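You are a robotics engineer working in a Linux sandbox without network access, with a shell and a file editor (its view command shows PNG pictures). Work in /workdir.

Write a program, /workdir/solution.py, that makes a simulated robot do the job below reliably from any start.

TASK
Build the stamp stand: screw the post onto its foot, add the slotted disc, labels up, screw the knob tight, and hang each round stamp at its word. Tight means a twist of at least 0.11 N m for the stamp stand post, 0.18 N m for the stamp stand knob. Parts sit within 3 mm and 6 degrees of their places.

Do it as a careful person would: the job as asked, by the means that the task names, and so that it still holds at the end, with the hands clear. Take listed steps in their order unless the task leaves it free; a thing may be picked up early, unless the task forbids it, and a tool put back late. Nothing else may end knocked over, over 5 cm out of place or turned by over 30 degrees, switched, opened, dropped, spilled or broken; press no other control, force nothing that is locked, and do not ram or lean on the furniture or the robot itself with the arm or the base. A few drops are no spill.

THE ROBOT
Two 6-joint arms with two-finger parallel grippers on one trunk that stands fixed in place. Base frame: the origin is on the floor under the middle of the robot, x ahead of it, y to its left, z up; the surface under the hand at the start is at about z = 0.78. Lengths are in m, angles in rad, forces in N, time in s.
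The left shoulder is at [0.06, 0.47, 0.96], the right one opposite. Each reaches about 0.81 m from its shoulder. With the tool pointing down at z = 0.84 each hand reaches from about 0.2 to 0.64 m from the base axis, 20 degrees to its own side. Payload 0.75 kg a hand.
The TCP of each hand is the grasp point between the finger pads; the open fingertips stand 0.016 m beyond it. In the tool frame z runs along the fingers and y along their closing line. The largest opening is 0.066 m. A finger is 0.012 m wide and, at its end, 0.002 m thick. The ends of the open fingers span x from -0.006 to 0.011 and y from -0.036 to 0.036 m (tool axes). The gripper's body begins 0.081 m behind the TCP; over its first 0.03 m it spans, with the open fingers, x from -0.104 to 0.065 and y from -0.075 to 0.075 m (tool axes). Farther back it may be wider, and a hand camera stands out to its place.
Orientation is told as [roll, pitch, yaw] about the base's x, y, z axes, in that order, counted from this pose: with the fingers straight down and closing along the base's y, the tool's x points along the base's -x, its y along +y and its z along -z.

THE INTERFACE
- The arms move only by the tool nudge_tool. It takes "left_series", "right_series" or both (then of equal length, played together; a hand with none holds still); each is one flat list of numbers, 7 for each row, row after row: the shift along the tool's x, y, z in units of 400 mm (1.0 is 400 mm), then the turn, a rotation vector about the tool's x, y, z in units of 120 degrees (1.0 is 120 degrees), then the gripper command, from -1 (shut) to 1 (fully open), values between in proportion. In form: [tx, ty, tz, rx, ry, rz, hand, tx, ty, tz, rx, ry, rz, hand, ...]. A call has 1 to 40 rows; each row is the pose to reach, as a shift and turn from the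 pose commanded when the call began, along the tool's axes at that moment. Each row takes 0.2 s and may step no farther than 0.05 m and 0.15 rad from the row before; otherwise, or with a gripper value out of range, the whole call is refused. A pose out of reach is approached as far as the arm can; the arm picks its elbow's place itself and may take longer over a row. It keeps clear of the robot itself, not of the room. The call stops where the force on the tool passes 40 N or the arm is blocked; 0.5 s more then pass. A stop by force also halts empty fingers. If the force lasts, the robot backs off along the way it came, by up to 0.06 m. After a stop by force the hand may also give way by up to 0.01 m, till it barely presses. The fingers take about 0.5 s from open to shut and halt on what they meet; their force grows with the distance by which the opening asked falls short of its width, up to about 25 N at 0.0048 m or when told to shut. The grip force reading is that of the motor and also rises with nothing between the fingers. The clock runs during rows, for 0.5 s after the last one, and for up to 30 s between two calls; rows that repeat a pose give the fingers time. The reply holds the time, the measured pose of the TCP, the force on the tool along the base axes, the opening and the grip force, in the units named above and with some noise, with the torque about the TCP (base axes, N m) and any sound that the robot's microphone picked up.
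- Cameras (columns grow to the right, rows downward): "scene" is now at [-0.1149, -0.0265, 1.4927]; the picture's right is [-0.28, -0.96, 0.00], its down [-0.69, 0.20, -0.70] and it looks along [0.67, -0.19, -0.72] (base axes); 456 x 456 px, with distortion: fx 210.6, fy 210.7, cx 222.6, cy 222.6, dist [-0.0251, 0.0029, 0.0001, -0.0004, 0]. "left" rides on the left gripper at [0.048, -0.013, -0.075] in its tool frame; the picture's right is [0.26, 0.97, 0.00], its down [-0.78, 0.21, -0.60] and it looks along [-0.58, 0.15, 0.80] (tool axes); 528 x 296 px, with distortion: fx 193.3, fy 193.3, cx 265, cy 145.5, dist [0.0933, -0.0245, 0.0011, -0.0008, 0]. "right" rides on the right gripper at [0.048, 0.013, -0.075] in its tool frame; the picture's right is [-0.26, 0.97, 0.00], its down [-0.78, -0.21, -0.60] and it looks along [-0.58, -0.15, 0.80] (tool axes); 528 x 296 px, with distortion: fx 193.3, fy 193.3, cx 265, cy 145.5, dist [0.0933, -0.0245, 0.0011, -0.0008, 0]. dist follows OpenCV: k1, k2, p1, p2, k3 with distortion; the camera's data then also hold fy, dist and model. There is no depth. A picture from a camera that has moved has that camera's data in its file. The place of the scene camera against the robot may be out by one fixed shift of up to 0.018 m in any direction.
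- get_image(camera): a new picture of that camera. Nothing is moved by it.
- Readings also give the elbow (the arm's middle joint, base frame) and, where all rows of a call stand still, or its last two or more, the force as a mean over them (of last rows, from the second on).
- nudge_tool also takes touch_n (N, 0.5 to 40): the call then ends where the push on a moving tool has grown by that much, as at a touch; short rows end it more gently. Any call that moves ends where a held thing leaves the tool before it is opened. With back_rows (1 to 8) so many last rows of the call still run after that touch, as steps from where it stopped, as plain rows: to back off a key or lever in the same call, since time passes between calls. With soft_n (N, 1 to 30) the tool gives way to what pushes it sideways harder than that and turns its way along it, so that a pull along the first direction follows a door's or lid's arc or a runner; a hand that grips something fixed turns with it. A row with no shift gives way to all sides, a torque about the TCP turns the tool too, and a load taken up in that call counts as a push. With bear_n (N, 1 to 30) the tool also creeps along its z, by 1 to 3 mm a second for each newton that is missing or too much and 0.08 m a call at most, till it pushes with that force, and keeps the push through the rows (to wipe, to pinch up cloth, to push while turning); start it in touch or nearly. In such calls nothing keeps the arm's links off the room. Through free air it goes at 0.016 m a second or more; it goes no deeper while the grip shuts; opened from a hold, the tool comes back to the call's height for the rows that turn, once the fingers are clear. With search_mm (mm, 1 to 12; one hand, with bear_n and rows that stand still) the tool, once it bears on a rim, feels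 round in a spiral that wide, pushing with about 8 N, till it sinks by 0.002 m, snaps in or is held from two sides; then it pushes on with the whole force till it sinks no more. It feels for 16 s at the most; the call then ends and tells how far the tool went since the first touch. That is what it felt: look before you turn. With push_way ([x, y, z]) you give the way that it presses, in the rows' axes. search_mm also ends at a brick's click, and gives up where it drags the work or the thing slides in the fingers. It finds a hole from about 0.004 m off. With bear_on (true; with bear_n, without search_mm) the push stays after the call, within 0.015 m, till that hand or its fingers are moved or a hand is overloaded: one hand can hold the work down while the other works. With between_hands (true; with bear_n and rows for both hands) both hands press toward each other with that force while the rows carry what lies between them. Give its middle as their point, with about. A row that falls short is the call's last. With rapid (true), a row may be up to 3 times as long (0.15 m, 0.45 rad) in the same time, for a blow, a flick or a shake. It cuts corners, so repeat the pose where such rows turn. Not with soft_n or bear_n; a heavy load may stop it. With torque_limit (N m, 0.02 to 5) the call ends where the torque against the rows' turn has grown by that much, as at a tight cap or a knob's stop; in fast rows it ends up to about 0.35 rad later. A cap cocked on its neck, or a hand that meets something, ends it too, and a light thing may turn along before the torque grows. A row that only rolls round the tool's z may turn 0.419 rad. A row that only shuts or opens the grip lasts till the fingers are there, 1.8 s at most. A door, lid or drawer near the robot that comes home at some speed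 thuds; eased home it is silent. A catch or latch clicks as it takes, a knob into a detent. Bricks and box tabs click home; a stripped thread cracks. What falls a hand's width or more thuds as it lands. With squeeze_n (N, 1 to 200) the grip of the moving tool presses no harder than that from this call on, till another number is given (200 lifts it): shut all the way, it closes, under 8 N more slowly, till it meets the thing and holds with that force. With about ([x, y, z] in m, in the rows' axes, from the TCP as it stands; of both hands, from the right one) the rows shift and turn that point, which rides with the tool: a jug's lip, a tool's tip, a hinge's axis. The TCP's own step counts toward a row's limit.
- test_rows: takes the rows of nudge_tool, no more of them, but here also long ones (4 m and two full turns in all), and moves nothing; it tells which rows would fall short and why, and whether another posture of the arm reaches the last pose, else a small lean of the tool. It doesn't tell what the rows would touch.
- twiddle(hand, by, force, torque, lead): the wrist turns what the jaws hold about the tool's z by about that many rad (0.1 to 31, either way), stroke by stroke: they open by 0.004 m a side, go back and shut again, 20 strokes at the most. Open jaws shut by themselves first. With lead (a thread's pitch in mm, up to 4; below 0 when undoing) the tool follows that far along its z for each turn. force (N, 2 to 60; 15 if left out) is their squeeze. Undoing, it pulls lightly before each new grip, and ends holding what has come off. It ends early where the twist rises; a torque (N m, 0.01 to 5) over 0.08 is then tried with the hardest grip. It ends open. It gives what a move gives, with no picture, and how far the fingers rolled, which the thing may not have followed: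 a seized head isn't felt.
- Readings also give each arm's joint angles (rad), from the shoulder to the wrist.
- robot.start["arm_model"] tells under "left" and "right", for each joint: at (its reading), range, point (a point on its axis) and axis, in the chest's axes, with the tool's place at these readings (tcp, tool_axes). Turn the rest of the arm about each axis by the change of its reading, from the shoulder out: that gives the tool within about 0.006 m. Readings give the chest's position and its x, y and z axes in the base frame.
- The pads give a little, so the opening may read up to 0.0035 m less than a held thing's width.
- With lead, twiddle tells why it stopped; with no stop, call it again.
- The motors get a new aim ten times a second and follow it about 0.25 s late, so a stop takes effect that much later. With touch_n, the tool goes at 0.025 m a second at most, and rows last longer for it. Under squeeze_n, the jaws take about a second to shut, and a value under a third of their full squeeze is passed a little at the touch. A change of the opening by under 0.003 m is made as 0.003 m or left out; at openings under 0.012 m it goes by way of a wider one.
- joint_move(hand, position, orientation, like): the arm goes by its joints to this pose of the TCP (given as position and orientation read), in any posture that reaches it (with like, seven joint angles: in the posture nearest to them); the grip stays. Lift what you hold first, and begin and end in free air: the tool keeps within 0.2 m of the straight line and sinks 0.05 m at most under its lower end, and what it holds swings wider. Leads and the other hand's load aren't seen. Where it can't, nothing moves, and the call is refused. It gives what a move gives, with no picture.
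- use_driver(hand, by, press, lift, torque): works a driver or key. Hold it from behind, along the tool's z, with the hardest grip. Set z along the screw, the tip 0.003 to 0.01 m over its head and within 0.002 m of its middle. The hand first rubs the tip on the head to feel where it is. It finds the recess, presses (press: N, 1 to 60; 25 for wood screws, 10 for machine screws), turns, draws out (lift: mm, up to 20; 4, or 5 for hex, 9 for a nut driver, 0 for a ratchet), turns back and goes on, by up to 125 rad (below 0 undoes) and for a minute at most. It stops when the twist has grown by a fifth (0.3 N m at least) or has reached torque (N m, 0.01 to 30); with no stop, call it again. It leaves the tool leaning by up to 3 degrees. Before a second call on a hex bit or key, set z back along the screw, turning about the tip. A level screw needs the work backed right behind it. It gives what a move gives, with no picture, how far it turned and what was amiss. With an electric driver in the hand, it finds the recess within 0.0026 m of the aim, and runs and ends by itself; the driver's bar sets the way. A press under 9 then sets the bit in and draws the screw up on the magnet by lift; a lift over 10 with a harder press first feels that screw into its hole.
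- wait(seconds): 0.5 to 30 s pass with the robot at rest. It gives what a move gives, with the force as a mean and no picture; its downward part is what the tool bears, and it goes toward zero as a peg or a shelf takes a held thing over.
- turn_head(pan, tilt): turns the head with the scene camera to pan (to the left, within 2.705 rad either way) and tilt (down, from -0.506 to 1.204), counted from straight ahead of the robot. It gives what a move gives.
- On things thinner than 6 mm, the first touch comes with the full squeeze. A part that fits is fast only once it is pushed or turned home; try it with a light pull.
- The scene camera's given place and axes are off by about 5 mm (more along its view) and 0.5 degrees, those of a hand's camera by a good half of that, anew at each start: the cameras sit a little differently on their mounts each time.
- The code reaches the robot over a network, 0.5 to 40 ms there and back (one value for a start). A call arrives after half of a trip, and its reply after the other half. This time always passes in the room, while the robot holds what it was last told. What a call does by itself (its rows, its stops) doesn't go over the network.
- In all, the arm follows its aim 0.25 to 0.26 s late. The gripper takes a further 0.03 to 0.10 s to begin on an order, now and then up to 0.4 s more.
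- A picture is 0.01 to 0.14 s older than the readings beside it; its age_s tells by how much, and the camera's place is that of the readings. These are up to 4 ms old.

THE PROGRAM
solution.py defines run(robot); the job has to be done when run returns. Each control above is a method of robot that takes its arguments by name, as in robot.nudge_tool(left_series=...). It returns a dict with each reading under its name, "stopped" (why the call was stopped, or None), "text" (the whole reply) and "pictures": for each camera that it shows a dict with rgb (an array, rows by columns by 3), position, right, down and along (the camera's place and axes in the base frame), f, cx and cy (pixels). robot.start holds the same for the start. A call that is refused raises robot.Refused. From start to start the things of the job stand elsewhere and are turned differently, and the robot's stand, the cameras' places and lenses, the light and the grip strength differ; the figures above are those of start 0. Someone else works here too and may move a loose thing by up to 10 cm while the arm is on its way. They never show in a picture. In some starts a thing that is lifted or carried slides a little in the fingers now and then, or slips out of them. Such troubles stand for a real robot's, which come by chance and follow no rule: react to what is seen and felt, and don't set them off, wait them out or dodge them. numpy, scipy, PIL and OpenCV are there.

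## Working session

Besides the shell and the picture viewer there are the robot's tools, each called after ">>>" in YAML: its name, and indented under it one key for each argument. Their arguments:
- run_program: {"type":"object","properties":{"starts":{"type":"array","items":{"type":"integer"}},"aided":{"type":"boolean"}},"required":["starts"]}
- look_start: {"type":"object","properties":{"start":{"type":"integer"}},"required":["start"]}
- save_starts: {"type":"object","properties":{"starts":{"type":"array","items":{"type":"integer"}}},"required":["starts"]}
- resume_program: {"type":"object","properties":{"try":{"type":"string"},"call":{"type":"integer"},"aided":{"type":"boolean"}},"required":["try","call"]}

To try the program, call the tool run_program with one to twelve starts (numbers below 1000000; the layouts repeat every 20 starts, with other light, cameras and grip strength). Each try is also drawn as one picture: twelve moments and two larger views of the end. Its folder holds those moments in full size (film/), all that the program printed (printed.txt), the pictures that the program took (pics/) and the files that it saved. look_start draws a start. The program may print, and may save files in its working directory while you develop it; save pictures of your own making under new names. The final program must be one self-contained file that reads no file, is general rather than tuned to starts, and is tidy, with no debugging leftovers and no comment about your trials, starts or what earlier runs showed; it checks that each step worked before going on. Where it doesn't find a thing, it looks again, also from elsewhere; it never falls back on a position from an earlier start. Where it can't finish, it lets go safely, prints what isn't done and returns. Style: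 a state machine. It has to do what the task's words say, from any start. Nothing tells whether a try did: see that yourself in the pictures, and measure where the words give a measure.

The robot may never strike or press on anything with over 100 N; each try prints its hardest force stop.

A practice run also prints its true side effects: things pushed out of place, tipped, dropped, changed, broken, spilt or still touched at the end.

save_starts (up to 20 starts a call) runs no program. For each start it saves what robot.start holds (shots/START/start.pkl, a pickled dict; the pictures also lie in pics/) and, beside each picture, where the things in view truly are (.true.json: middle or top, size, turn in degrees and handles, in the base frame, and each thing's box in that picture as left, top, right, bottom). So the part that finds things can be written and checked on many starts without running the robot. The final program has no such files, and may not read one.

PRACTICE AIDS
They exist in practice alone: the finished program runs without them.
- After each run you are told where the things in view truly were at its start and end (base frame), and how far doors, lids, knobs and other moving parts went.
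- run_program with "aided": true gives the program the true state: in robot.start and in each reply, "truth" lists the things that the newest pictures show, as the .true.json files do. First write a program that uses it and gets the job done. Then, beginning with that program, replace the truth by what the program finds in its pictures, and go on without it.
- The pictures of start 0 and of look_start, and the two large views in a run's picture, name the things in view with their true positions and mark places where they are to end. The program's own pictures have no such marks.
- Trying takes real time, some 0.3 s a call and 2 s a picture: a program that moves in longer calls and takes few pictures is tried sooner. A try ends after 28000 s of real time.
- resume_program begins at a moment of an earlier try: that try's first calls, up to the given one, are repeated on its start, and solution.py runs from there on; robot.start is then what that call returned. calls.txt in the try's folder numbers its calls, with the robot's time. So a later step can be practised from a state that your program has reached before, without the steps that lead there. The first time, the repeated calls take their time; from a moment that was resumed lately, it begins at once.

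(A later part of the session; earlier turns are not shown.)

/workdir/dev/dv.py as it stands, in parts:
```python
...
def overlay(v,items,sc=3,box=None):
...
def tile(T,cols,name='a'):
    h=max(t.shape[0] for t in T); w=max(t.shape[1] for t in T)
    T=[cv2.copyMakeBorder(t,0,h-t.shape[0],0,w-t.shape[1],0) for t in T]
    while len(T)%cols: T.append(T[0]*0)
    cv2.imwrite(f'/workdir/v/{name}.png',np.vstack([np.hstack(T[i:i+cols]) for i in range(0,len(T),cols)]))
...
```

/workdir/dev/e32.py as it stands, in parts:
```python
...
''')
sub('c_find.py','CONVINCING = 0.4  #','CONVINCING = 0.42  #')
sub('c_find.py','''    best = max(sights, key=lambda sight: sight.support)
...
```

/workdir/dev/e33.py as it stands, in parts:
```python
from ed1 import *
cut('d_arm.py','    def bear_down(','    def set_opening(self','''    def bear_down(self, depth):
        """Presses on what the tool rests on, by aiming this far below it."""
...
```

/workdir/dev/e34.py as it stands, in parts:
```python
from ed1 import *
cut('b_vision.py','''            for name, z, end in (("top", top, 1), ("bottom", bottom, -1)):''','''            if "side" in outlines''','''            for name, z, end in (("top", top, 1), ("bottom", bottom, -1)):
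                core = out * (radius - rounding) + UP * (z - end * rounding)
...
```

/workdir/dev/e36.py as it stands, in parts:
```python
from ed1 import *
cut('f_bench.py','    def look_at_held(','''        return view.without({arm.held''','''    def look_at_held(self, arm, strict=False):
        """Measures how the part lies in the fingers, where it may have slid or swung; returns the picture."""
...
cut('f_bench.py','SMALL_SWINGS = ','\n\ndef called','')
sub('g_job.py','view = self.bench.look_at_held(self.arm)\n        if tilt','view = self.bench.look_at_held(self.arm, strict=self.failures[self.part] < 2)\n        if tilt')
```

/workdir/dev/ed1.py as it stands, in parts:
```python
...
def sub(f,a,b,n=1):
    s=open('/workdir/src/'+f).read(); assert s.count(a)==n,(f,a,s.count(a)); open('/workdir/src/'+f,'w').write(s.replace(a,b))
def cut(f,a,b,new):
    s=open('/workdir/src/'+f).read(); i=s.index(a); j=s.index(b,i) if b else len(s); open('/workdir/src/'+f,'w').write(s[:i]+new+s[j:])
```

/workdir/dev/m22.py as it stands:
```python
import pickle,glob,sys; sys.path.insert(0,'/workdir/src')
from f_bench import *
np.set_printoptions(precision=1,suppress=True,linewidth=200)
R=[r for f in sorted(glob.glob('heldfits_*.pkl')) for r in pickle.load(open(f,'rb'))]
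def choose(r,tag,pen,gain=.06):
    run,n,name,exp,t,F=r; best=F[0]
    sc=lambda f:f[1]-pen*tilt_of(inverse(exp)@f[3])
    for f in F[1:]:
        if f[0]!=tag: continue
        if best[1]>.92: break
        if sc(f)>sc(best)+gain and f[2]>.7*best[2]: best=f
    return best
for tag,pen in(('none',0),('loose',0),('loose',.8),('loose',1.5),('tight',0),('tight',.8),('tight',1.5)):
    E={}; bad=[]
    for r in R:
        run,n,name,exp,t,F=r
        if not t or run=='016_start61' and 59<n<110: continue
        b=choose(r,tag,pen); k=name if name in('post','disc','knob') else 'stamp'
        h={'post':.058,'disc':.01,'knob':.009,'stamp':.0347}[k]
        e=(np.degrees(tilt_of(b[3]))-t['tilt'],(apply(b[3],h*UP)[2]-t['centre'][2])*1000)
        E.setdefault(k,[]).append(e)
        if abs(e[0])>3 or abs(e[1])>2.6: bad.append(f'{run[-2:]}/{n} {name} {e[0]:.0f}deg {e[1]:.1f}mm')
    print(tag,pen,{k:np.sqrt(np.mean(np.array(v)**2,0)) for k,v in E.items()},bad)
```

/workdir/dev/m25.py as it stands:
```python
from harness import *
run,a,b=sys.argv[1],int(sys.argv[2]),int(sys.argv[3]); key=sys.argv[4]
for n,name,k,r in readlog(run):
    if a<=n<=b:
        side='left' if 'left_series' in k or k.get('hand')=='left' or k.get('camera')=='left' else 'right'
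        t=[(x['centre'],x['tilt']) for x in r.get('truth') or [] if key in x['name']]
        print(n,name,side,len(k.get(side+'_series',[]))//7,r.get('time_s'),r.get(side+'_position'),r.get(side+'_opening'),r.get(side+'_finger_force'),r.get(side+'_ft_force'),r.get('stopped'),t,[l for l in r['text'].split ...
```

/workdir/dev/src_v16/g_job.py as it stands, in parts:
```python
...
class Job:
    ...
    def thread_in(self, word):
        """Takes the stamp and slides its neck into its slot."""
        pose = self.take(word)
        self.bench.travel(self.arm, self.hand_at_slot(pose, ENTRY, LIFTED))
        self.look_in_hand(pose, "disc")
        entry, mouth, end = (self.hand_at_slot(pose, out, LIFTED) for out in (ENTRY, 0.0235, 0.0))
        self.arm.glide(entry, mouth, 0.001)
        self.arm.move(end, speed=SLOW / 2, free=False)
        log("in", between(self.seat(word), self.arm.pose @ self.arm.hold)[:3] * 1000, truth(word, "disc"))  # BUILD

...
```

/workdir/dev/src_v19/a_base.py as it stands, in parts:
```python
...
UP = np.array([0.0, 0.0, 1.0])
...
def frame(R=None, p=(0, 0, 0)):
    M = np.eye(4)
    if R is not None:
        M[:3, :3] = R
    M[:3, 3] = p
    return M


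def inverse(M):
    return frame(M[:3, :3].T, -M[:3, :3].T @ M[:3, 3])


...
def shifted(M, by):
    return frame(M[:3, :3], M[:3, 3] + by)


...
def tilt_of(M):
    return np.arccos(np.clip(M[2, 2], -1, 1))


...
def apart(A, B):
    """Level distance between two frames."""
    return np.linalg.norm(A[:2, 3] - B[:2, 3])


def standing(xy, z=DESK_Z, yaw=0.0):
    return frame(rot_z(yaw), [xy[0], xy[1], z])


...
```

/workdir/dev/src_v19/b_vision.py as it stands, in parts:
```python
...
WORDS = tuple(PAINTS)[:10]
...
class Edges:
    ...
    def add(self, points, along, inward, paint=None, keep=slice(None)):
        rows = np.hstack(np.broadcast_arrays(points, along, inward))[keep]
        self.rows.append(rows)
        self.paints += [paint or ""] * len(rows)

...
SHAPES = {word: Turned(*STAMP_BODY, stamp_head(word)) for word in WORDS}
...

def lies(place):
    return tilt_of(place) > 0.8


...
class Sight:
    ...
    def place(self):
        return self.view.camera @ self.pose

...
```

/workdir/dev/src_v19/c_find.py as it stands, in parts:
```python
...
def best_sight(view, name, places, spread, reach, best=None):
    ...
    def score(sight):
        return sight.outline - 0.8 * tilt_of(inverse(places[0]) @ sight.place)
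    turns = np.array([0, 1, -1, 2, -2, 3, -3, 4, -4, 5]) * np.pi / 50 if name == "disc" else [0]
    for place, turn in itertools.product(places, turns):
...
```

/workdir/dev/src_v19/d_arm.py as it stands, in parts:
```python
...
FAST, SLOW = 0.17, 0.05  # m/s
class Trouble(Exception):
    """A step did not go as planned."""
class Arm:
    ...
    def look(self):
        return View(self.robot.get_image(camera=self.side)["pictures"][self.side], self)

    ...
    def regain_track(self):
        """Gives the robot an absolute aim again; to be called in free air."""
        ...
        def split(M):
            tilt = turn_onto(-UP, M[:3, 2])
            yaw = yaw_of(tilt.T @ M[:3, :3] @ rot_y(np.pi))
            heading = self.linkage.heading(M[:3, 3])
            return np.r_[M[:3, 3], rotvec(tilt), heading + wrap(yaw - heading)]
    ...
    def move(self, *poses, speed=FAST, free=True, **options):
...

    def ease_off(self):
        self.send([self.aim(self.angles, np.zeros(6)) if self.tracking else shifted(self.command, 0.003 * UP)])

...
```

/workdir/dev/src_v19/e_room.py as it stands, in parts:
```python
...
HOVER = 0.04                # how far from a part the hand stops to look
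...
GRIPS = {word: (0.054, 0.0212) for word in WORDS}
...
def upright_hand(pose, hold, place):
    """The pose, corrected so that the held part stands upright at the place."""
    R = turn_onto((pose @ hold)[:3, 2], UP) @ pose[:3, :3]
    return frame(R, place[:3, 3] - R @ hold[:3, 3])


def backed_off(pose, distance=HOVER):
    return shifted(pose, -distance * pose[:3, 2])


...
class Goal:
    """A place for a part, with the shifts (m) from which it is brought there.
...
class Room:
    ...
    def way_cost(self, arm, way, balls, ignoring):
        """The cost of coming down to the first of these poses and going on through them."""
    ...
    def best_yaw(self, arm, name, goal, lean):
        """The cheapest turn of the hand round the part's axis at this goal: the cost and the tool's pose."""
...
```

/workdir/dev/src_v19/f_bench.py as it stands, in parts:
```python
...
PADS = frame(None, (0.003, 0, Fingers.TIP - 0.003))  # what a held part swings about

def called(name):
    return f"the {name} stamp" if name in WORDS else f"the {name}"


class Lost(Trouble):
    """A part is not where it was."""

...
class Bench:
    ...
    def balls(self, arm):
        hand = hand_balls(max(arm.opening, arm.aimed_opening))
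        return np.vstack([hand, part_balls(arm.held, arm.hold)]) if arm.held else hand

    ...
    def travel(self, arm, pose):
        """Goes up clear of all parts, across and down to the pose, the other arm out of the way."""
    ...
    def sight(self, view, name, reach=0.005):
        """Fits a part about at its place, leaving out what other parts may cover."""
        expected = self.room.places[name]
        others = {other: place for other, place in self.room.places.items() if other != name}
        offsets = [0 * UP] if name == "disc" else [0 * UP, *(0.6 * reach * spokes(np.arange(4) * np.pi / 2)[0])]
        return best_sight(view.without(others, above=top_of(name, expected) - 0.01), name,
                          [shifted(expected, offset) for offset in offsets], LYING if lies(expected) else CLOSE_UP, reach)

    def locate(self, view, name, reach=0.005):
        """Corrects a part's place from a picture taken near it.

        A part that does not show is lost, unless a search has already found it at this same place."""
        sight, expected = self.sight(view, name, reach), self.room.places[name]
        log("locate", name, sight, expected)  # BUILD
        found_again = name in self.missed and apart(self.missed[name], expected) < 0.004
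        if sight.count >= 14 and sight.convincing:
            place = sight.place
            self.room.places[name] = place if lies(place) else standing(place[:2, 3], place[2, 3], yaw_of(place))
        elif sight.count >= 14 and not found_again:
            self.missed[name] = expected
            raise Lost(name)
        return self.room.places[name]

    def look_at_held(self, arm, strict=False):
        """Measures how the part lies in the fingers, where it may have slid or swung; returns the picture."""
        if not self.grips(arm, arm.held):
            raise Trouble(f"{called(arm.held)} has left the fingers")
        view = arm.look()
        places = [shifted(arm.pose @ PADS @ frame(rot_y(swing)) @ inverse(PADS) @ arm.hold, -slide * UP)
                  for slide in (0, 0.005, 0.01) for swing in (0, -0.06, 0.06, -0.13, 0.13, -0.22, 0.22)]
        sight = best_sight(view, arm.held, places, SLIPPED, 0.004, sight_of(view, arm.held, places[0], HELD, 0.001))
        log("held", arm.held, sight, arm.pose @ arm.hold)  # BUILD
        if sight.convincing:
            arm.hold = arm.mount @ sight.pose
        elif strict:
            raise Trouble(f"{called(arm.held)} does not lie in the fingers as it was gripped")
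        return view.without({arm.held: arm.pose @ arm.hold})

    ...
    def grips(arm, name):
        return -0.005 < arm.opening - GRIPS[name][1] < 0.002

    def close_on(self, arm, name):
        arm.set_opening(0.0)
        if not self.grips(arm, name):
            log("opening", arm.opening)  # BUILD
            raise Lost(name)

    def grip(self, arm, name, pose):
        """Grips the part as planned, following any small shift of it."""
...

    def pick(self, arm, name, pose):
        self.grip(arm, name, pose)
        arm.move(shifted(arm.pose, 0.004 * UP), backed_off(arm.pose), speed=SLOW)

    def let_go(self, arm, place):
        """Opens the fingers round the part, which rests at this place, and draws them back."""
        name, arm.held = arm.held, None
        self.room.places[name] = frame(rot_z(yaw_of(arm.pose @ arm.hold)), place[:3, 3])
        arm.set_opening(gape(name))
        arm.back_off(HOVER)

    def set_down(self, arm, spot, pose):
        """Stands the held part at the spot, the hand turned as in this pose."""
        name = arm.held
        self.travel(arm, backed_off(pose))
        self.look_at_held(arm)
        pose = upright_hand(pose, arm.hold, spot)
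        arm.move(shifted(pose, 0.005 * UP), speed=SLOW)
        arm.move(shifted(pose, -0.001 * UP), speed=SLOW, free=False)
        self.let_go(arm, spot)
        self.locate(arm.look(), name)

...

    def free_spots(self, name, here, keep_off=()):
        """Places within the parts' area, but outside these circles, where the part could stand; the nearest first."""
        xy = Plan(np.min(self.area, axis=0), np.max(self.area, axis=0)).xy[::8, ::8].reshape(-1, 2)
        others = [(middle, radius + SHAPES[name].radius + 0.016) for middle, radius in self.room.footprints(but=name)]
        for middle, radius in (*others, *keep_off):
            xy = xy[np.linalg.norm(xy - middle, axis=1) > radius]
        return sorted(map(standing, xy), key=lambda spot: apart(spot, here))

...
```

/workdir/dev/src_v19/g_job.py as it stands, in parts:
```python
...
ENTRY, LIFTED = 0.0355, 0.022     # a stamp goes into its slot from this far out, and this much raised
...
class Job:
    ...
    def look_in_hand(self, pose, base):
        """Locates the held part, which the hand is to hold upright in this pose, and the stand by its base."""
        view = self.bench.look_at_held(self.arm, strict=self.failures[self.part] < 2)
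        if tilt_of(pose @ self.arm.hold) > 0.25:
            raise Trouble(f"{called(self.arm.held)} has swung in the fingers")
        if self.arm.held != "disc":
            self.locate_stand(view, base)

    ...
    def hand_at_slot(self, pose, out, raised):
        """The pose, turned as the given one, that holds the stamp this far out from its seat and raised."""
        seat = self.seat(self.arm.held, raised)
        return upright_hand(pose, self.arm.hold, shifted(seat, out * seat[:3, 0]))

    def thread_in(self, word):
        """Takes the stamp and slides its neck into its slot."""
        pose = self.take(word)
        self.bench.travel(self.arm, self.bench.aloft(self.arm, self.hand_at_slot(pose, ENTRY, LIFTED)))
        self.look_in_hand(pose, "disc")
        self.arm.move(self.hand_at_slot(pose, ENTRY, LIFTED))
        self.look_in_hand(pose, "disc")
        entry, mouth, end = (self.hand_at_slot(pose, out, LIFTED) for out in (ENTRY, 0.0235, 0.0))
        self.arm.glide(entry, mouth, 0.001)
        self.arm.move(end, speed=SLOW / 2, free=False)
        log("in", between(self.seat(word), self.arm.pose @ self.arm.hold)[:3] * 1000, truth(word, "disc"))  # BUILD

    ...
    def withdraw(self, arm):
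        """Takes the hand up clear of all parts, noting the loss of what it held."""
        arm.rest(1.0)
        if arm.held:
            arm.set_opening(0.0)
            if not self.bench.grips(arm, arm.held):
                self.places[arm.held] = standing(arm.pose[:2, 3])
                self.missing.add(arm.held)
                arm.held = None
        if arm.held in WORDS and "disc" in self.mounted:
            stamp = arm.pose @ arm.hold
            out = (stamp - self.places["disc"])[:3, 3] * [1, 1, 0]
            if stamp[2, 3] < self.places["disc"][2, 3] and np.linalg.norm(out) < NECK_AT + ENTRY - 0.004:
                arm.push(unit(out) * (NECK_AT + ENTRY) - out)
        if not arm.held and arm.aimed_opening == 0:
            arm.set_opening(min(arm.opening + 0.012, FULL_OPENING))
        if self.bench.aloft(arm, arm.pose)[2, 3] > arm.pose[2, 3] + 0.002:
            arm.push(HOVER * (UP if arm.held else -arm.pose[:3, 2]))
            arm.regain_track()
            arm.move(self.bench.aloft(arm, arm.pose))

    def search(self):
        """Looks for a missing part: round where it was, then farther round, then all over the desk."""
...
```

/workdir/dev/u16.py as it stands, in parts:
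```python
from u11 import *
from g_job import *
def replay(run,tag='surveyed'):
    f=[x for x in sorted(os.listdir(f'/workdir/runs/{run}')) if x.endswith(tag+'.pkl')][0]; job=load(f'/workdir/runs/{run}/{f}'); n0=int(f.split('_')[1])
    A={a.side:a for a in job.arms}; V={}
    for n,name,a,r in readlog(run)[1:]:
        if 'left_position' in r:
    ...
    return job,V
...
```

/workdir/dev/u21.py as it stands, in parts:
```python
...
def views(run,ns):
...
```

```bash
cd /workdir/dev; python3 m25.py 019_start106 52 60 post; python3 m25.py 019_start110 49 58 post; grep -l "left the\|left the fingers" ../runs/0{0,1}*/printed.txt
```

```text
52 nudge_tool left 3 115.7 [0.444, 0.1261, 0.8609] 0.031 0.0 [-2.4, 2.1, -1.8] None [([0.243, -0.274, 0.814], 0), ([0.444, 0.13, 0.838], 0)] []
53 nudge_tool left 3 116.8 [0.4446, 0.1254, 0.8615] 0.031 0.1 [6.5, -4.8, 0.3] None [([0.243, -0.274, 0.814], 0), ([0.444, 0.13, 0.838], 0)] []
54 nudge_tool left 1 117.7 [0.4437, 0.1267, 0.8616] 0.019 25.4 [-3.4, 4.2, -0.6] None [([0.243, -0.274, 0.814], 0), ([0.443, 0.131, 0.838], 0)] []
55 nudge_tool left 9 120.1 [0.4434, 0.1263, 0.9004] 0.0065 26.2 [0.4, 0.2, -2.0] None [([0.243, -0.274, 0.814], 0), ([0.442, 0.132, 0.844], 1)] []
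56 nudge_tool left 17 121.8 [0.4434, 0.1263, 0.9958] 0.0 20.5 [5.4, -4.8, 4.4] stopped in row 5 (left hand): the held thing left the tool; the commanded pose is now the measured one [([0.243, -0.274, 0.814], 0), ([0.367, 0.139, 0.79], 90)] []
57 wait right 0 123.3 [0.2787, -0.4808, 1.0499] 0.066 0.1 [-1.0, -0.2, -1.1] None [([0.243, -0.274, 0.814], 0), ([0.363, 0.155, 0.79], 90)] []
58 nudge_tool left 1 124.0 [0.4431, 0.1265, 0.9952] 0.0 20.4 [4.8, -5.0, 2.7] None [([0.243, -0.274, 0.814], 0), ([0.363, 0.155, 0.79], 90)] []
59 nudge_tool left 1 125.0 [0.4428, 0.1267, 0.9951] 0.012 0.1 [0.2, 0.4, 0.8] None [([0.243, -0.274, 0.814], 0), ([0.363, 0.155, 0.79], 90)] []
60 wait right 0 126.5 [0.2787, -0.4808, 1.05] 0.066 0.1 [-1.7, 0.4, -0.9] None [([0.243, -0.274, 0.814], 0), ([0.363, 0.155, 0.79], 90)] []
49 nudge_tool right 8 108.2 [0.4587, 0.0814, 0.8619] 0.0309 0.0 [-7.1, -8.5, -1.0] None [([0.271, -0.353, 0.814], 0), ([0.457, 0.088, 0.838], 0)] []
50 get_image right 0 None None None None None None [([0.271, -0.353, 0.814], 0), ([0.457, 0.088, 0.838], 0)] []
51 nudge_tool right 1 109.2 [0.4588, 0.0813, 0.8623] 0.0189 30.3 [1.1, 1.4, -0.8] None [([0.271, -0.353, 0.814], 0), ([0.456, 0.088, 0.838], 1)] []
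52 nudge_tool right 9 111.5 [0.4456, 0.063, 0.8901] 0.0063 31.1 [1.5, 3.1, -1.2] None [([0.271, -0.353, 0.814], 0), ([0.445, 0.072, 0.84], 0)] []
53 nudge_tool right 21 116.2 [0.3598, -0.239, 0.9204] 0.0063 31.4 [-1.4, -2.2, 9.6] None [([0.271, -0.353, 0.814], 0), ([0.361, -0.232, 0.872], 3)] []
54 wait right 0 117.7 [0.3598, -0.239, 0.9204] 0.0063 30.3 [-1.0, -1.9, 8.6] None [([0.271, -0.353, 0.814], 0), ([0.361, -0.232, 0.872], 3)] []
55 wait right 0 119.3 [0.3599, -0.239, 0.9204] 0.0063 30.8 [-0.6, -2.4, 9.0] None [([0.271, -0.353, 0.814], 0), ([0.361, -0.232, 0.872], 3)] []
56 nudge_tool right 1 120.0 [0.3599, -0.2389, 0.9204] 0.0063 31.2 [-2.1, -2.2, 9.4] None [([0.271, -0.353, 0.814], 0), ([0.361, -0.232, 0.872], 3)] []
57 nudge_tool right 1 120.7 [0.3576, -0.2404, 0.9148] 0.0183 0.1 [0.1, 0.6, 3.3] None [([0.271, -0.353, 0.814], 0), ([0.369, -0.207, 0.859], 33)] []
58 nudge_tool right 6 122.4 [0.3406, -0.2529, 0.9489] 0.0183 0.0 [5.5, 2.9, 1.1] None [([0.271, -0.353, 0.814], 0), ([0.369, -0.207, 0.859], 34)] []
../runs/018_start64/printed.txt
../runs/018_start68/printed.txt
../runs/018_start76/printed.txt
../runs/018_start77/printed.txt
../runs/018_start79/printed.txt
../runs/019_start106/printed.txt
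../runs/019_start110/printed.txt
```

```bash
cd /workdir/dev; cat > e37.py <<'EOF'
from ed1 import *
sub('g_job.py','''        self.arm.move(self.hand_at_slot(pose, ENTRY, LIFTED))
        self.look_in_hand(pose, "disc")
''','''        self.bench.travel(self.arm, self.hand_at_slot(pose, ENTRY, LIFTED))
        self.look_in_hand(pose, "disc")
''')
sub('d_arm.py','''    def ease_off(self):
''','''    def touch_down(self, depth):
        """Lowers the tool in short steps till it stays behind, which shows that its load rests on something."""
        start = self.pose
        for drop in np.arange(0.003, depth, 0.003):
            self.move(shifted(start, -drop * UP), speed=SLOW, free=False)
            log("down", drop * 1000, ((self.pose - start)[2, 3] + drop) * 1000)  # BUILD
            if (self.pose - start)[2, 3] + drop > 0.0025:
                return self.ease_off()
        raise Trouble(f"{called(self.held)} does not come to rest")

    def ease_off(self):
''')
sub('f_bench.py','''def called(name):
    return f"the {name} stamp" if name in WORDS else f"the {name}"


''','')
sub('b_vision.py','''def lies(place):
''','''def called(name):
    return f"the {name} stamp" if name in WORDS else f"the {name}"


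def lies(place):
''')
sub('f_bench.py','''        if not self.grips(arm, arm.held):
            raise Trouble(f"{called(arm.held)} has left the fingers")
        view = arm.look()
''','''        self.feel_held(arm)
        view = arm.look()
''')
sub('f_bench.py','''    def close_on(self, arm, name):
''','''    def feel_held(self, arm):
        if not self.grips(arm, arm.held):
            raise Trouble(f"{called(arm.held)} has slipped from the grip")

    def close_on(self, arm, name):
''')
cut('f_bench.py','    def pick(self','    def let_go(','''    def pick(self, arm, name, pose):
        """Grips the part and lifts it: straight up where nothing is above it, else the way the hand came."""
        self.grip(arm, name, pose)
        raised = shifted(arm.pose, 0.004 * UP)
        open_above = self.room.way_cost(arm, [raised], self.balls(arm), ()) < 0.5
        arm.move(raised, shifted(arm.pose, HOVER * UP) if open_above else backed_off(arm.pose), speed=SLOW)
        self.feel_held(arm)

''')
cut('f_bench.py','''        arm.move(shifted(pose, 0.005 * UP), speed=SLOW)
        arm.move(shifted(pose, -0.001''','    def free_spots(','''        arm.move(shifted(pose, 0.004 * UP), speed=SLOW, free=False)
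        arm.touch_down(0.025)
        self.let_go(arm, spot)
        self.locate(arm.look(), name)

    def way_back(self, arm):
        """The spot nearest to where the held part came from at which the hand can stand it, and the hand's pose."""
        name, origin = arm.held, standing(self.origins[arm.held][:2, 3])
        for spot in (origin, *self.free_spots(name, origin)):
            cost, pose = self.room.best_yaw(arm, name, Goal(spot), arm.lean)
            if cost < np.inf:
                return spot, pose
        raise Trouble(f"there is no room to set down {called(name)}")

    def put_back(self, arm):
        self.set_down(arm, *self.way_back(arm))

    def lower_slipped(self, arm):
        """Stands down a part that has slid till the fingers hold only its thin end."""
        name = arm.held
        arm.regain_track()
        if apart(arm.pose @ PADS, self.origins[name]) > 0.015:
            slid = (SHAPES[name].height - GRIPS[name][0]) * UP
            arm.hold = arm.hold @ frame(None, -slid)
            self.travel(arm, shifted(self.way_back(arm)[1], slid + 0.004 * UP))
        arm.touch_down(0.07)
        self.let_go(arm, standing((arm.pose @ PADS)[:2, 3]))

''')
sub('f_bench.py','''        pose = upright_hand(pose, arm.hold, spot)
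        arm.move(shifted(pose, 0.004 * UP), speed=SLOW, free=False)
''','''        arm.move(shifted(upright_hand(pose, arm.hold, spot), 0.004 * UP), speed=SLOW, free=False)
''')
sub('g_job.py','''            if not self.bench.grips(arm, arm.held):
                self.places[arm.held] = standing(arm.pose[:2, 3])
                self.missing.add(arm.held)
                arm.held = None
''','''            if not self.bench.grips(arm, arm.held):
                self.missing.add(arm.held)
                if arm.opening > 0.003:
                    self.bench.lower_slipped(arm)
                else:
                    self.places[arm.held], arm.held = standing(arm.pose[:2, 3]), None
''')
EOF
python3 e37.py; python3 names.py; cat m27.py; cat u21.py
```

```text
undefined set()
unused ['_']
unknown attrs set()
from u21 import *
import glob
for run,name in(('019_start106','due'),('019_start107','copy'),('018_start68','post'),('018_start77','post'),('018_start79','post'),('018_start64','post')):
    f=[x for x in sorted(glob.glob(f'/workdir/runs/{run}/state_*')) if 'HANG' in x or 'PLACE' in x][-1]; job=load(f); here=job.places[name]; room=job.room
    print(run,f[-20:],here[:3,3],here[:3,2],'back',room.back)
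    for arm in job.arms:
        row=[]
        for lean in np.radians([42,52,62,72,80,90,-42,-52,-62,-72,-80]):
            pose=here@grasp(name,frame(),np.pi*(lean<0),lean); balls=np.vstack([hand_balls(gape(name)),part_balls(name,inverse(pose)@here)])
            gap=room.clearance(apply(pose,balls[:,:3]),balls[:,3],(name,))
            row.append('%d:%s%s%.0f/%.1f'%(np.degrees(lean),'' if arm.bends_to(pose) else 'B','R' if arm.linkage.overreach(pose,arm.EASY_REACH).any() else '',gap*1000,room.best_yaw(arm,name,Goal(here),lean)[0]))
        print('  ',arm.side,*row)
        print('     stand at (.33,0):',*['%d:%.1f'%(l,Room.best_yaw(type('R',(Room,),{})() if 0 else (lambda r:(setattr(r,'places',{}),r)[1])(copy.deepcopy(room)),arm,name,Goal(standing((.33,0))),np.radians(l))[0]) for l in(42,52,62,68,72,80,-42,-52,-62)])
print(readlog('019_start110')[0][3]['arm_model']['right'])
from u16 import *
def views(run,ns):
    f=sorted(x for x in os.listdir(f'/workdir/runs/{run}') if x.startswith('state_'))[-1]; job=load(f'/workdir/runs/{run}/{f}')
    A={a.side:a for a in job.arms}; V={}
    for n,name,a,r in readlog(run)[1:]:
        if 'left_position' in r:
            for x in A.values(): x.read(r)
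        if name=='get_image' and (ns is None or n in ns): v=View(r['pictures'][a['camera']],A[a['camera']]); v.n=n; v.truth={short(t['name']):t for t in r.get('truth') or []}; V[n]=v
    return job,V
if __name__=='__main__':
    run='013_start9'; job,V=views(run,(153,165,171,311,387,322))
    T=[]
    s=Sight(V[153],SHAPES['disc'],inverse(V[153].camera)@standing((.3575,-.2148),.9249,np.radians(107+0)),IN_HAND,8)
    for y in range(0,36,4):
        s2=Sight(V[153],SHAPES['disc'],inverse(V[153].camera)@standing((.3595,-.2138),.9255,np.radians(y)),IN_HAND,8); print(y,s2.support,s2.place[:3,3],s2.place[:3,2],np.degrees(yaw_of(s2.place)))
        if s2.support>s.support: s=s2
    T.append(overlay(V[153],[s],2))
    for n,name,key in((165,'knob','knob'),(387,'rush','rush'),(322,'void','void')):
        p=at(run,n,key); T.append(overlay(V[n],[sight_of(V[n],name,frame(None,p),CLOSE_UP,.002)],2))
    tile([t[:460,130:930] for t in T],2)
```

```bash
cd /workdir; grep -H "held " runs/019*/dev.txt runs/017*/dev.txt | python3 -c "
import sys,re
for l in sys.stdin:
    m=re.search(r'start(\d+)/dev.txt:\[(\d+) .*held (\w+) sup ([\d.]+)/([\d.]+) n (\d+) d \[(.*?)\]',l)
    if not m: continue
    d=[float(x) for x in m[7].split()]
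    if abs(d[2])>2.2 or float(m[5])<.7: print(m[1],m[2],m[3],m[4],m[5],m[6],d)
"; grep -c "held " runs/019*/dev.txt
```

```text
101 69 post 0.81 0.84 63 [0.7, -0.3, -4.6, -8.6, -38.8, -0.6]
105 82 post 0.68 0.68 57 [-0.8, 0.5, -0.1, 6.2, 15.2, -0.0]
105 164 void 0.53 0.65 54 [-0.2, 0.7, -0.3, 9.4, -3.9, 0.0]
105 200 disc 0.94 0.98 103 [-0.7, 0.1, 2.3, -2.8, -2.3, 201.9]
106 223 disc 0.90 0.99 99 [0.4, -0.1, -3.8, 0.1, -4.4, -139.5]
107 57 post 0.55 0.57 59 [2.0, 1.0, -10.8, 6.4, 13.6, 0.0]
107 349 copy 0.29 0.30 72 [-0.1, -0.7, -0.1, 6.0, -19.2, -0.2]
107 356 copy 0.32 0.37 72 [-0.1, -1.2, 0.5, -8.3, -23.5, -0.0]
107 538 due 0.80 0.85 53 [0.5, 0.4, -4.3, 3.1, -12.5, 0.1]
108 349 void 0.87 0.90 64 [0.8, 0.0, -2.9, -1.8, -19.5, -0.5]
14 483 void 0.47 0.53 57 [-5.5, 4.3, -0.6, 6.9, 64.2, -0.4]
14 491 void 0.40 0.47 58 [0.4, 1.0, 0.5, 0.1, -9.2, 0.1]
14 493 void 0.44 0.50 58 [3.6, -0.7, -0.6, -10.2, -0.9, 0.0]
14 495 void 0.34 0.37 58 [0.1, 0.9, 0.3, 6.4, -7.2, 0.0]
14 497 void 0.26 0.33 61 [-2.7, 1.2, -4.8, 2.4, 11.8, 0.0]
14 500 void 0.39 0.48 58 [0.0, 0.3, -0.1, -2.6, 12.4, -0.2]
14 502 void 0.44 0.49 59 [2.3, 0.6, 0.5, 8.6, 0.7, 0.0]
14 504 void 0.32 0.38 60 [-0.1, 1.6, -1.3, 12.5, 5.8, 0.0]
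14 506 void 0.30 0.37 59 [-3.4, 0.5, -0.1, 4.8, 21.8, -0.0]
14 509 void 0.28 0.32 58 [0.1, -0.0, 0.2, 4.7, 14.2, 0.0]
14 516 void 0.29 0.32 54 [2.8, -1.7, 2.0, -13.2, -18.5, 0.2]
61 103 post 0.65 0.68 63 [-0.0, 0.0, 0.5, -1.6, -17.2, 0.2]
61 105 post 0.64 0.66 63 [-0.9, -0.3, -0.1, -4.0, 14.2, 0.0]
78 516 void 0.42 0.45 59 [3.3, -4.4, 2.3, -6.0, -30.0, 0.1]
78 523 void 0.38 0.41 57 [3.1, -5.0, 4.4, -10.8, -57.3, -0.2]
78 649 credit 0.70 0.81 69 [0.2, 0.7, -6.0, 5.3, -7.8, 0.4]
78 734 sent 0.68 0.75 74 [-1.8, 0.9, -7.6, 12.9, 9.4, -0.0]
runs/019_start100/dev.txt:30
runs/019_start101/dev.txt:30
runs/019_start102/dev.txt:31
runs/019_start103/dev.txt:32
runs/019_start105/dev.txt:32
runs/019_start106/dev.txt:31
runs/019_start107/dev.txt:32
runs/019_start108/dev.txt:32
runs/019_start109/dev.txt:29
runs/019_start110/dev.txt:0
```

```bash
cd /workdir; grep -n "" runs/017_start14/dev.txt | awk -F'[][ ]' '$2>=455 && $2<=530' | cut -c1-190 | head -70; cat dev/m26.py
```

```text
222:[460 819] locate disc sup 0.96/0.96 n 211 d [-0.4 -0.3 -0.4  2.4  1.4  1. ] at [ 305.5 -303.5  884.9]
223:[460 819] locate disc sup 0.97/0.97 n 213 d [ 0.3  0.2  0.5  1.4  3.3 -0.3] at [ 305.8 -303.4  885.5]
224:[460 819] locate disc sup 0.98/0.98 n 210 d [ 0.2 -0.3 -0.   1.   2.9 -0.5] at [ 306.  -303.7  885.4]
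225:[460 819] locate disc sup 0.96/0.97 n 208 d [-0.3 -0.4 -0.9  1.2  6.2 -0.1] at [ 305.6 -304.1  884.6]
226:[460 819] labels ['due', 'posted', 'sent', 'copy', 'audit', 'draft', 'final', 'credit', 'void', 'rush'] [0.96 0.92 0.81 0.79 0.83 0.95 0.71 0.87 0.75 0.6 ]
227:[460 819] WRONG posted [ 26.72 -14.35]
228:[460 819] == HANG_STAMP
229:[460 819] take posted 0.3892 8.538e-07
230:[463 830] locate posted sup 0.21/0.35 n 52 d [ 2.9  2.8  0.2  1.5 -0.4 -0. ] at [ 284.  -413.4  780.2]
231:[463 830] TROUBLE the posted stamp is not where it was
232:[463 830] == RECOVER
233:[467 836] == SEARCH
234:[475 853] on stand posted 0.29821017 posted [258, -404, 814] y-108 t0
235:[475 853] refind posted 0.7424971 [[ 0.    0.    1.  ]
237:[475 853] WRONG foot [-42.72  37.38]
238:[475 853] == HANG_STAMP
239:[475 853] take void 0.1846 0
240:[477 858] locate void sup 0.76/0.82 n 68 d [ 0.6  0.3 -0.2  3.8 -0.8  0. ] at [ 360.3 -178.9  779.8]
241:[479 861] locate void sup 0.77/0.92 n 73 d [ 0.6 -0.  -0.7 -0.7  0.   0. ] at [ 361.  -178.9  779.1]
242:[479 861] grip void [ 0.67  0.38  0.83 -1.24  6.42 -1.12] void [365, -180, 814] y-69 t0
243:[483 871] held void sup 0.47/0.53 n 57 d [-5.5  4.3 -0.6  6.9 64.2 -0.4] at [ 292.5 -359.3  865.7]
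244:[483 871] locate disc sup 0.37/0.41 n 25 d [  0.7  -0.2   0.5  -0.3  -1.5 240.5] at [ 263.6 -267.   885.1]
245:[483 871] TROUBLE the disc is not where it was
246:[483 871] == RECOVER
247:[489 880] == SEARCH
248:[491 882] held void sup 0.40/0.47 n 58 d [ 0.4  1.   0.5  0.1 -9.2  0.1] at [ 254.4 -264.1 1037.4]
249:[493 887] held void sup 0.44/0.50 n 58 d [  3.6  -0.7  -0.6 -10.2  -0.9   0. ] at [ 263.8 -277.4 1035. ]
250:[495 892] held void sup 0.34/0.37 n 58 d [ 0.1  0.9  0.3  6.4 -7.2  0. ] at [ 273.  -267.8 1036.2]
251:[497 897] held void sup 0.26/0.33 n 61 d [-2.7  1.2 -4.8  2.4 11.8  0. ] at [ 269.4 -256.9 1030.5]
252:[497 897] stand by knob 0.73316294 [ 0.31 -0.3   0.91] knob [311, -304, 916] y109 t0
253:[497 897] == READ_LABELS
254:[500 908] held void sup 0.39/0.48 n 58 d [ 0.   0.3 -0.1 -2.6 12.4 -0.2] at [ 295.1 -304.   955.5]
255:[502 913] held void sup 0.44/0.49 n 59 d [2.3 0.6 0.5 8.6 0.7 0. ] at [ 307.9 -313.7  956.3]
256:[504 918] held void sup 0.32/0.38 n 60 d [-0.1  1.6 -1.3 12.5  5.8  0. ] at [ 313.  -304.2  954.9]
257:[506 923] held void sup 0.30/0.37 n 59 d [-3.4  0.5 -0.1  4.8 21.8 -0. ] at [ 308.5 -293.4  956.3]
258:[506 923] locate disc sup 0.93/0.93 n 138 d [ 0.6  0.1  0.4 -3.3  3.1 20.2] at [ 305.7 -303.6  885. ]
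259:[506 923] locate disc sup 0.93/0.94 n 152 d [ 0.5 -0.2  0.6  1.   0.4 -0.5] at [ 306.2 -303.8  885.6]
260:[506 923] locate disc sup 0.98/0.99 n 137 d [-0.3 -0.  -0.2  3.4  3.5 -1. ] at [ 305.9 -303.8  885.4]
261:[506 923] locate disc sup 0.88/0.90 n 149 d [-0.3 -0.3 -0.6  2.5  4.7 -0.9] at [ 305.6 -304.1  884.8]
262:[506 923] labels ['due', 'posted', 'sent', 'copy', 'audit', 'draft', 'final', 'credit', 'void', 'rush'] [0.87 0.91 0.8  0.8  0.87 0.85 0.63 0.91 0.7  0.58]
263:[506 923] == HANG_STAMP
264:[509 934] held void sup 0.28/0.32 n 58 d [ 0.1 -0.   0.2  4.7 14.2  0. ] at [ 330.6 -405.3  861.9]
265:[509 934] TROUBLE the void stamp does not lie in the fingers as it was gripped
266:[509 934] == RECOVER
267:[516 948] held void sup 0.29/0.32 n 54 d [  2.8  -1.7   2.  -13.2 -18.5   0.2] at [ 356.8 -177.3  822.5]
268:[521 954] locate void sup 0.78/0.85 n 73 d [ 2.7 -8.7  0.1  4.7  1.2  0. ] at [ 368.9 -183.3  780.1]
269:[524 958] == SEARCH
from u21 import *
T=[]
for a in sys.argv[1:]:
    run,r=a.split(':'); job,V=views(run,[int(x) for x in r.split(',')] if ',' in r else range(*map(int,r.split('-'))))
    for v in V.values(): im=overlay(v,[],1); cv2.putText(im,f'{run[-3:]} {v.n}',(5,15),0,.5,(255,255,255)); T.append(im)
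tile(T,3)
```

```bash
cd /workdir/dev; grep -n "\[5[0-9] \|\[6[0-9] " ../runs/019_start107/dev.txt | cut -c1-200; grep -n "\[6[0-9] \|\[7[0-9] " ../runs/019_start101/dev.txt | cut -c1-200; rm -f ../v/a.png; cat dv.py | head -40; python3 m26.py 019_start107:57,58 019_start101:69,70; ls ../v/a.png
```

```text
30:[51 114] locate post sup 0.69/0.75 n 72 d [0.1 0.3 0.1 1.6 4.3 0. ] at [458.7 133.7 779.5]
31:[53 116] grip post [ 0.11 -0.25  0.31  0.51  1.07 -1.56] post [458, 130, 838] y-52 t0
32:[57 123] held post sup 0.55/0.57 n 59 d [  2.    1.  -10.8   6.4  13.6   0. ] at [364.8   1.7 807.7]
33:[62 130] locate post sup 0.73/0.77 n 76 d [-2.5 -0.6 -0.7 -1.4 -0.5  0. ] at [360.2   5.5 779.3]
34:[65 138] locate post sup 0.81/0.83 n 77 d [-0.7  0.4 -0.7 -5.7  0.9 -0. ] at [360.1   6.3 778.6]
35:[67 141] locate post sup 0.88/0.95 n 73 d [-0.2  0.2  1.3 -7.1 -2.7 -0.1] at [360.2   6.6 779.9]
36:[68 143] grip post [-0.64 -0.07  0.3   1.29 -0.86 -1.66] post [358, 3, 838] y-69 t0
33:[65 130] glide 2 [ 0.04  0.13 -0.52]
34:[65 130] over post post [395, -200, 874] y-116 t1; foot [395, -201, 797] y-86 t0
35:[67 131] held post sup 0.73/0.74 n 62 d [-0.1 -0.1  0.7  3.2 22.7 -0.1] at [ 396.9 -198.4  808.7]
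36:[67 131] locate foot sup 0.84/0.86 n 49 d [ 0.1 -0.1 -0.2 -5.1  2.1 -0. ] at [ 397.4 -198.2  778.6]
37:[67 131] short -0.0005979 [-0.52 -0.19  0.84] [-2.1, -2.3, -3.4] post [394, -201, 868] y-116 t1; foot [395, -201, 797] y-86 t0
38:[69 133] held post sup 0.81/0.84 n 63 d [  0.7  -0.3  -4.6  -8.6 -38.8  -0.6] at [ 400.2 -196.5  800.5]
39:[69 133] locate foot sup 0.83/0.84 n 50 d [ 0.4  0.2 -0.1 -4.9  3.1  0. ] at [ 397.8 -197.9  778.5]
40:[69 133] short 3.728 [ 2.46  1.43 -0.75] [-1.8, -0.4, 7.2] post [395, -201, 865] y-116 t0; foot [395, -201, 797] y-86 t0
41:[73 136] locate post sup 0.82/0.83 n 77 d [-1.   0.   0.9  0.6  3.1 -0. ] at [ 397.  -198.5  806.7]
42:[73 136] placed post [395, -201, 865] y-116 t0; foot [395, -201, 797] y-86 t0
43:[73 136] == SCREW_POST
44:[75 144] locate post sup 0.85/0.90 n 77 d [-0.8  0.   0.1 -1.2 -0.6 -0. ] at [ 396.3 -199.   806.7]
45:[77 146] locate post sup 0.88/0.89 n 77 d [ 0.4 -0.5  0.6  1.3  0.7 -0. ] at [ 396.9 -199.1  807.3]
"dev helpers"
import sys,pickle,json,glob,os; sys.path.insert(0,'/workdir/src')
from b_vision import *
np.set_printoptions(precision=2,suppress=True,linewidth=200)
class FakeArm:
    def __init__(s,start,side):
        s.side=side; s.link=Linkage([.06,.47*(1 if side=='left' else -1),.96]); s.offsets=np.zeros(6); s.light=None
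        p=start['pictures'][side]; R=np.array([p['right'],p['down'],p['along']]).T; u,_,v=np.linalg.svd(R)
        s.mount=inverse(read_pose(start,side))@frame(u@v,p['position']); s.mount0=s.mount.copy(); s.update(start)
    def update(s,r): s.angles=s.link.angles(read_pose(r,s.side)); s.opening=r[s.side+'_opening']
    def pose_at(s,q): return s.link.pose(q+s.offsets)
def overlay(v,items,sc=3,box=None):
    im=cv2.resize(v.rgb.clip(0,255).astype(np.uint8)[...,::-1],None,fx=sc,fy=sc,interpolation=cv2.INTER_CUBIC)
    for s in items:
        if not s.count: continue
        uv=v.pixels(apply(s.pose,s.points))
        for u,h in zip(uv,s.hits): cv2.circle(im,tuple(np.round(((u+.5)*sc-.5)*16).astype(int)),int(5*sc+3),(0,255,0) if h>.5 else (0,255,255) if h>0 else (0,0,255),-1,cv2.LINE_AA,4)
    if box is not None:
        x0,y0,x1,y1=[int(b*sc) for b in box]; im=cv2.copyMakeBorder(im,900,900,900,900,0)[y0+900:y1+900,x0+900:x1+900]
    return im
def tile(T,cols,name='a'):
    h=max(t.shape[0] for t in T); w=max(t.shape[1] for t in T)
    T=[cv2.copyMakeBorder(t,0,h-t.shape[0],0,w-t.shape[1],0) for t in T]
    while len(T)%cols: T.append(T[0]*0)
    cv2.imwrite(f'/workdir/v/{name}.png',np.vstack([np.hstack(T[i:i+cols]) for i in range(0,len(T),cols)]))
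def oldlog(run):
    L=pickle.load(open(f'/workdir/runs/{run}/log.pkl','rb')); st=L[0][2]; arms={h:FakeArm(st,h) for h in('left','right')}; out=[]
    for i,(n,a,r,c) in enumerate(L):
        if 'left_position' in r:
            for h in arms: arms[h].update(r)
        for cam,p in r.get('pictures',{}).items():
            if cam in arms: v=View(p,arms[cam]); v.i=i; v.truth=r.get('truth'); out.append(v)
    return arms,out
../v/a.png
```

```bash
cd /workdir/dev; cat > m28.py <<'EOF'
from u21 import *
T=[]
for a in sys.argv[1:]:
    run,n=a.split(':'); job,V=views(run,[int(n)]); v=V[int(n)]
    T.append(overlay(v,[],3,(130,0,430,240)))
tile(T,2)
EOF
rm -f ../v/a.png; python3 m28.py 019_start107:57 019_start101:69
```

```text
(no output)
```

View /workdir/v/a.png

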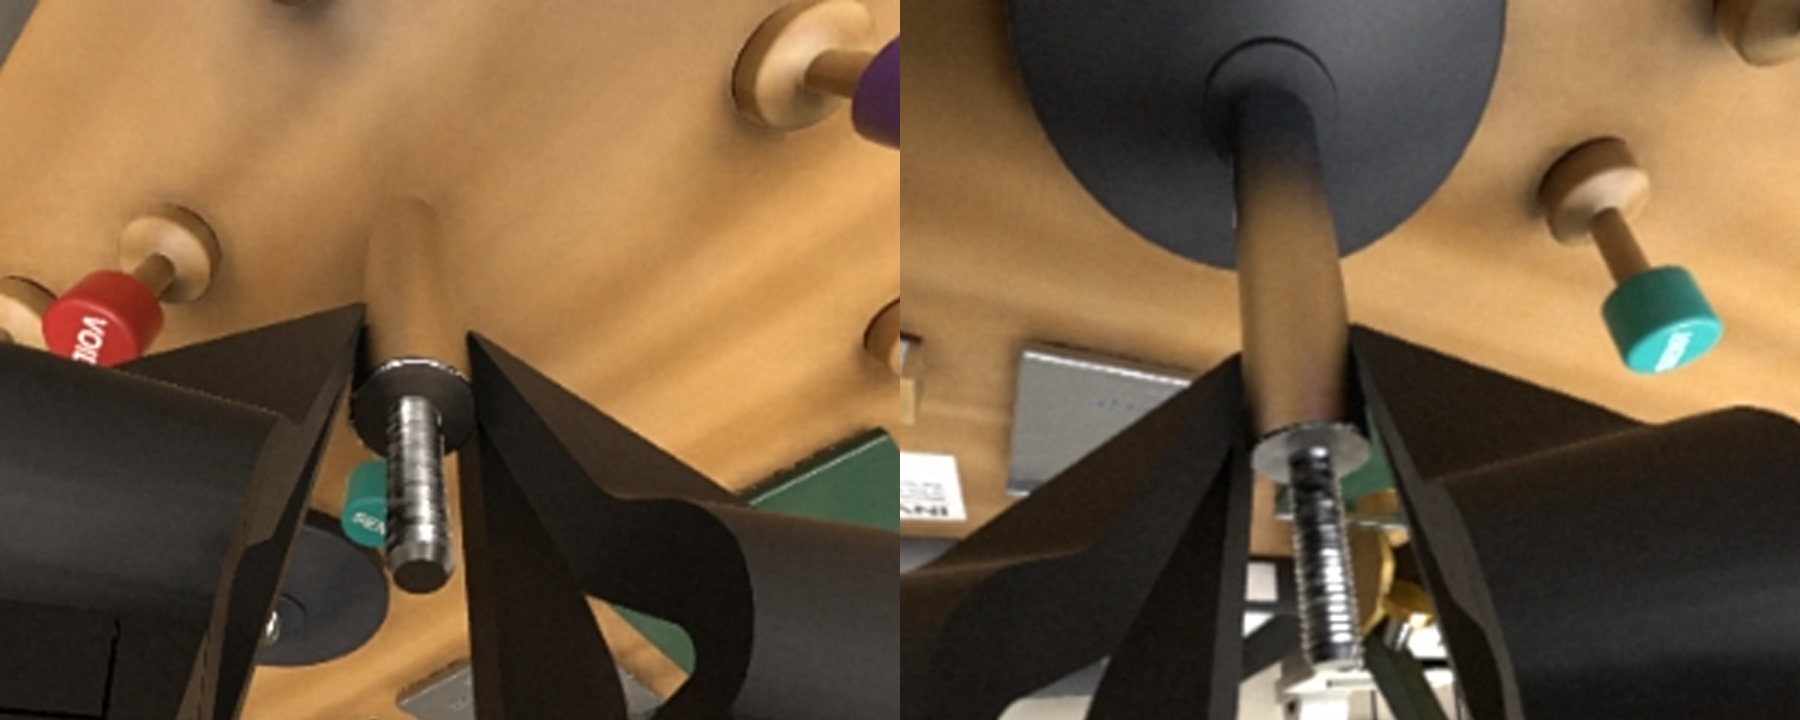

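```bash
cd /workdir/dev; sed -e 's/sc=lambda f:f\[1\]-pen\*tilt_of(inverse(exp)@f\[3\])/sc=lambda f:f[1]-.8*tilt_of(inverse(exp)@f[3])-pen*abs((f[3]-exp)[2,3])/' -e "s/^for tag,pen in.*/for tag,pen in(('loose',0),('loose',8),('loose',12),('loose',20),('loose',30)):/" m22.py > m29.py; python3 m29.py
```

```text
loose 0 {'post': array([0.7, 1.4]), 'stamp': array([0.5, 0.9]), 'disc': array([0.3, 0.9]), 'knob': array([1. , 1.1])} ['79/72 post 2deg -5.9mm']
loose 8 {'post': array([0.7, 1.4]), 'stamp': array([0.5, 0.9]), 'disc': array([0.3, 0.9]), 'knob': array([1. , 1.1])} ['79/72 post 2deg -5.9mm']
loose 12 {'post': array([0.7, 1.4]), 'stamp': array([0.5, 0.9]), 'disc': array([0.3, 0.9]), 'knob': array([1. , 1.1])} ['79/72 post 2deg -5.9mm']
loose 20 {'post': array([0.7, 0.9]), 'stamp': array([0.5, 0.9]), 'disc': array([0.3, 0.9]), 'knob': array([1. , 1.1])} []
loose 30 {'post': array([0.7, 0.9]), 'stamp': array([0.7, 0.9]), 'disc': array([0.3, 0.9]), 'knob': array([1. , 1.1])} ['68/399 posted 4deg 1.7mm']
```

```bash
cd /workdir/dev; cat > e38.py <<'EOF'
from ed1 import *
sub('c_find.py','''        return sight.outline - 0.8 * tilt_of(inverse(places[0]) @ sight.place)
''','''        place = sight.place
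        return sight.outline - 0.8 * tilt_of(inverse(places[0]) @ place) - 14 * abs(place[2, 3] - places[0][2, 3])
''')
EOF
python3 e38.py; grep -n "best_sight" ../src/*.py; cat sum.py; cp full.py ../solution.py
```

```text
../src/c_find.py:151:def best_sight(view, name, places, spread, reach, best=None):
../src/c_find.py:199:                    sight = best_sight(view, name, [standing(plan.xy[cell], base)],
../src/f_bench.py:131:        return best_sight(view.without(others, above=top_of(name, expected) - 0.01), name,
../src/f_bench.py:155:        sight = best_sight(view, arm.held, places, SLIPPED, 0.004, sight_of(view, arm.held, places[0], HELD, 0.001))
import sys,re,glob
for d in sorted(glob.glob(f'/workdir/runs/{sys.argv[1]}_*')):
    L=open(d+'/dev.txt').read().split('\n'); out=[]; tw=[]
    tries={n:sum(f' over {n} ' in l for l in L) for n in('post','disc','knob')}
    for l in L:
        if ' stroke ' in l and 'True' in l: tw.append('|%.2f:'%float(l.split()[6]))
        if ' tighten ' in l: tw.append('%.2f'%float(l.split()[3]))
    hung=[[float(x) for x in re.search(r'\[([^\[]*?)\] \w+ \[',l[l.index('hung'):]).group(1).split()] for l in L if ' hung ' in l and re.search(r'\[([^\[]*?)\] \w+ \[',l[l.index('hung'):])]
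    print(d.split('/')[-1],list(tries.values()),' '.join(tw),'hung',len(hung),'out %.1f..%.1f'%(min(h[0] for h in hung),max(h[0] for h in hung)) if hung else '','shifts',sum(' shift ' in l for l in L),[l for l in L if 'TROUBLE' in l])
```

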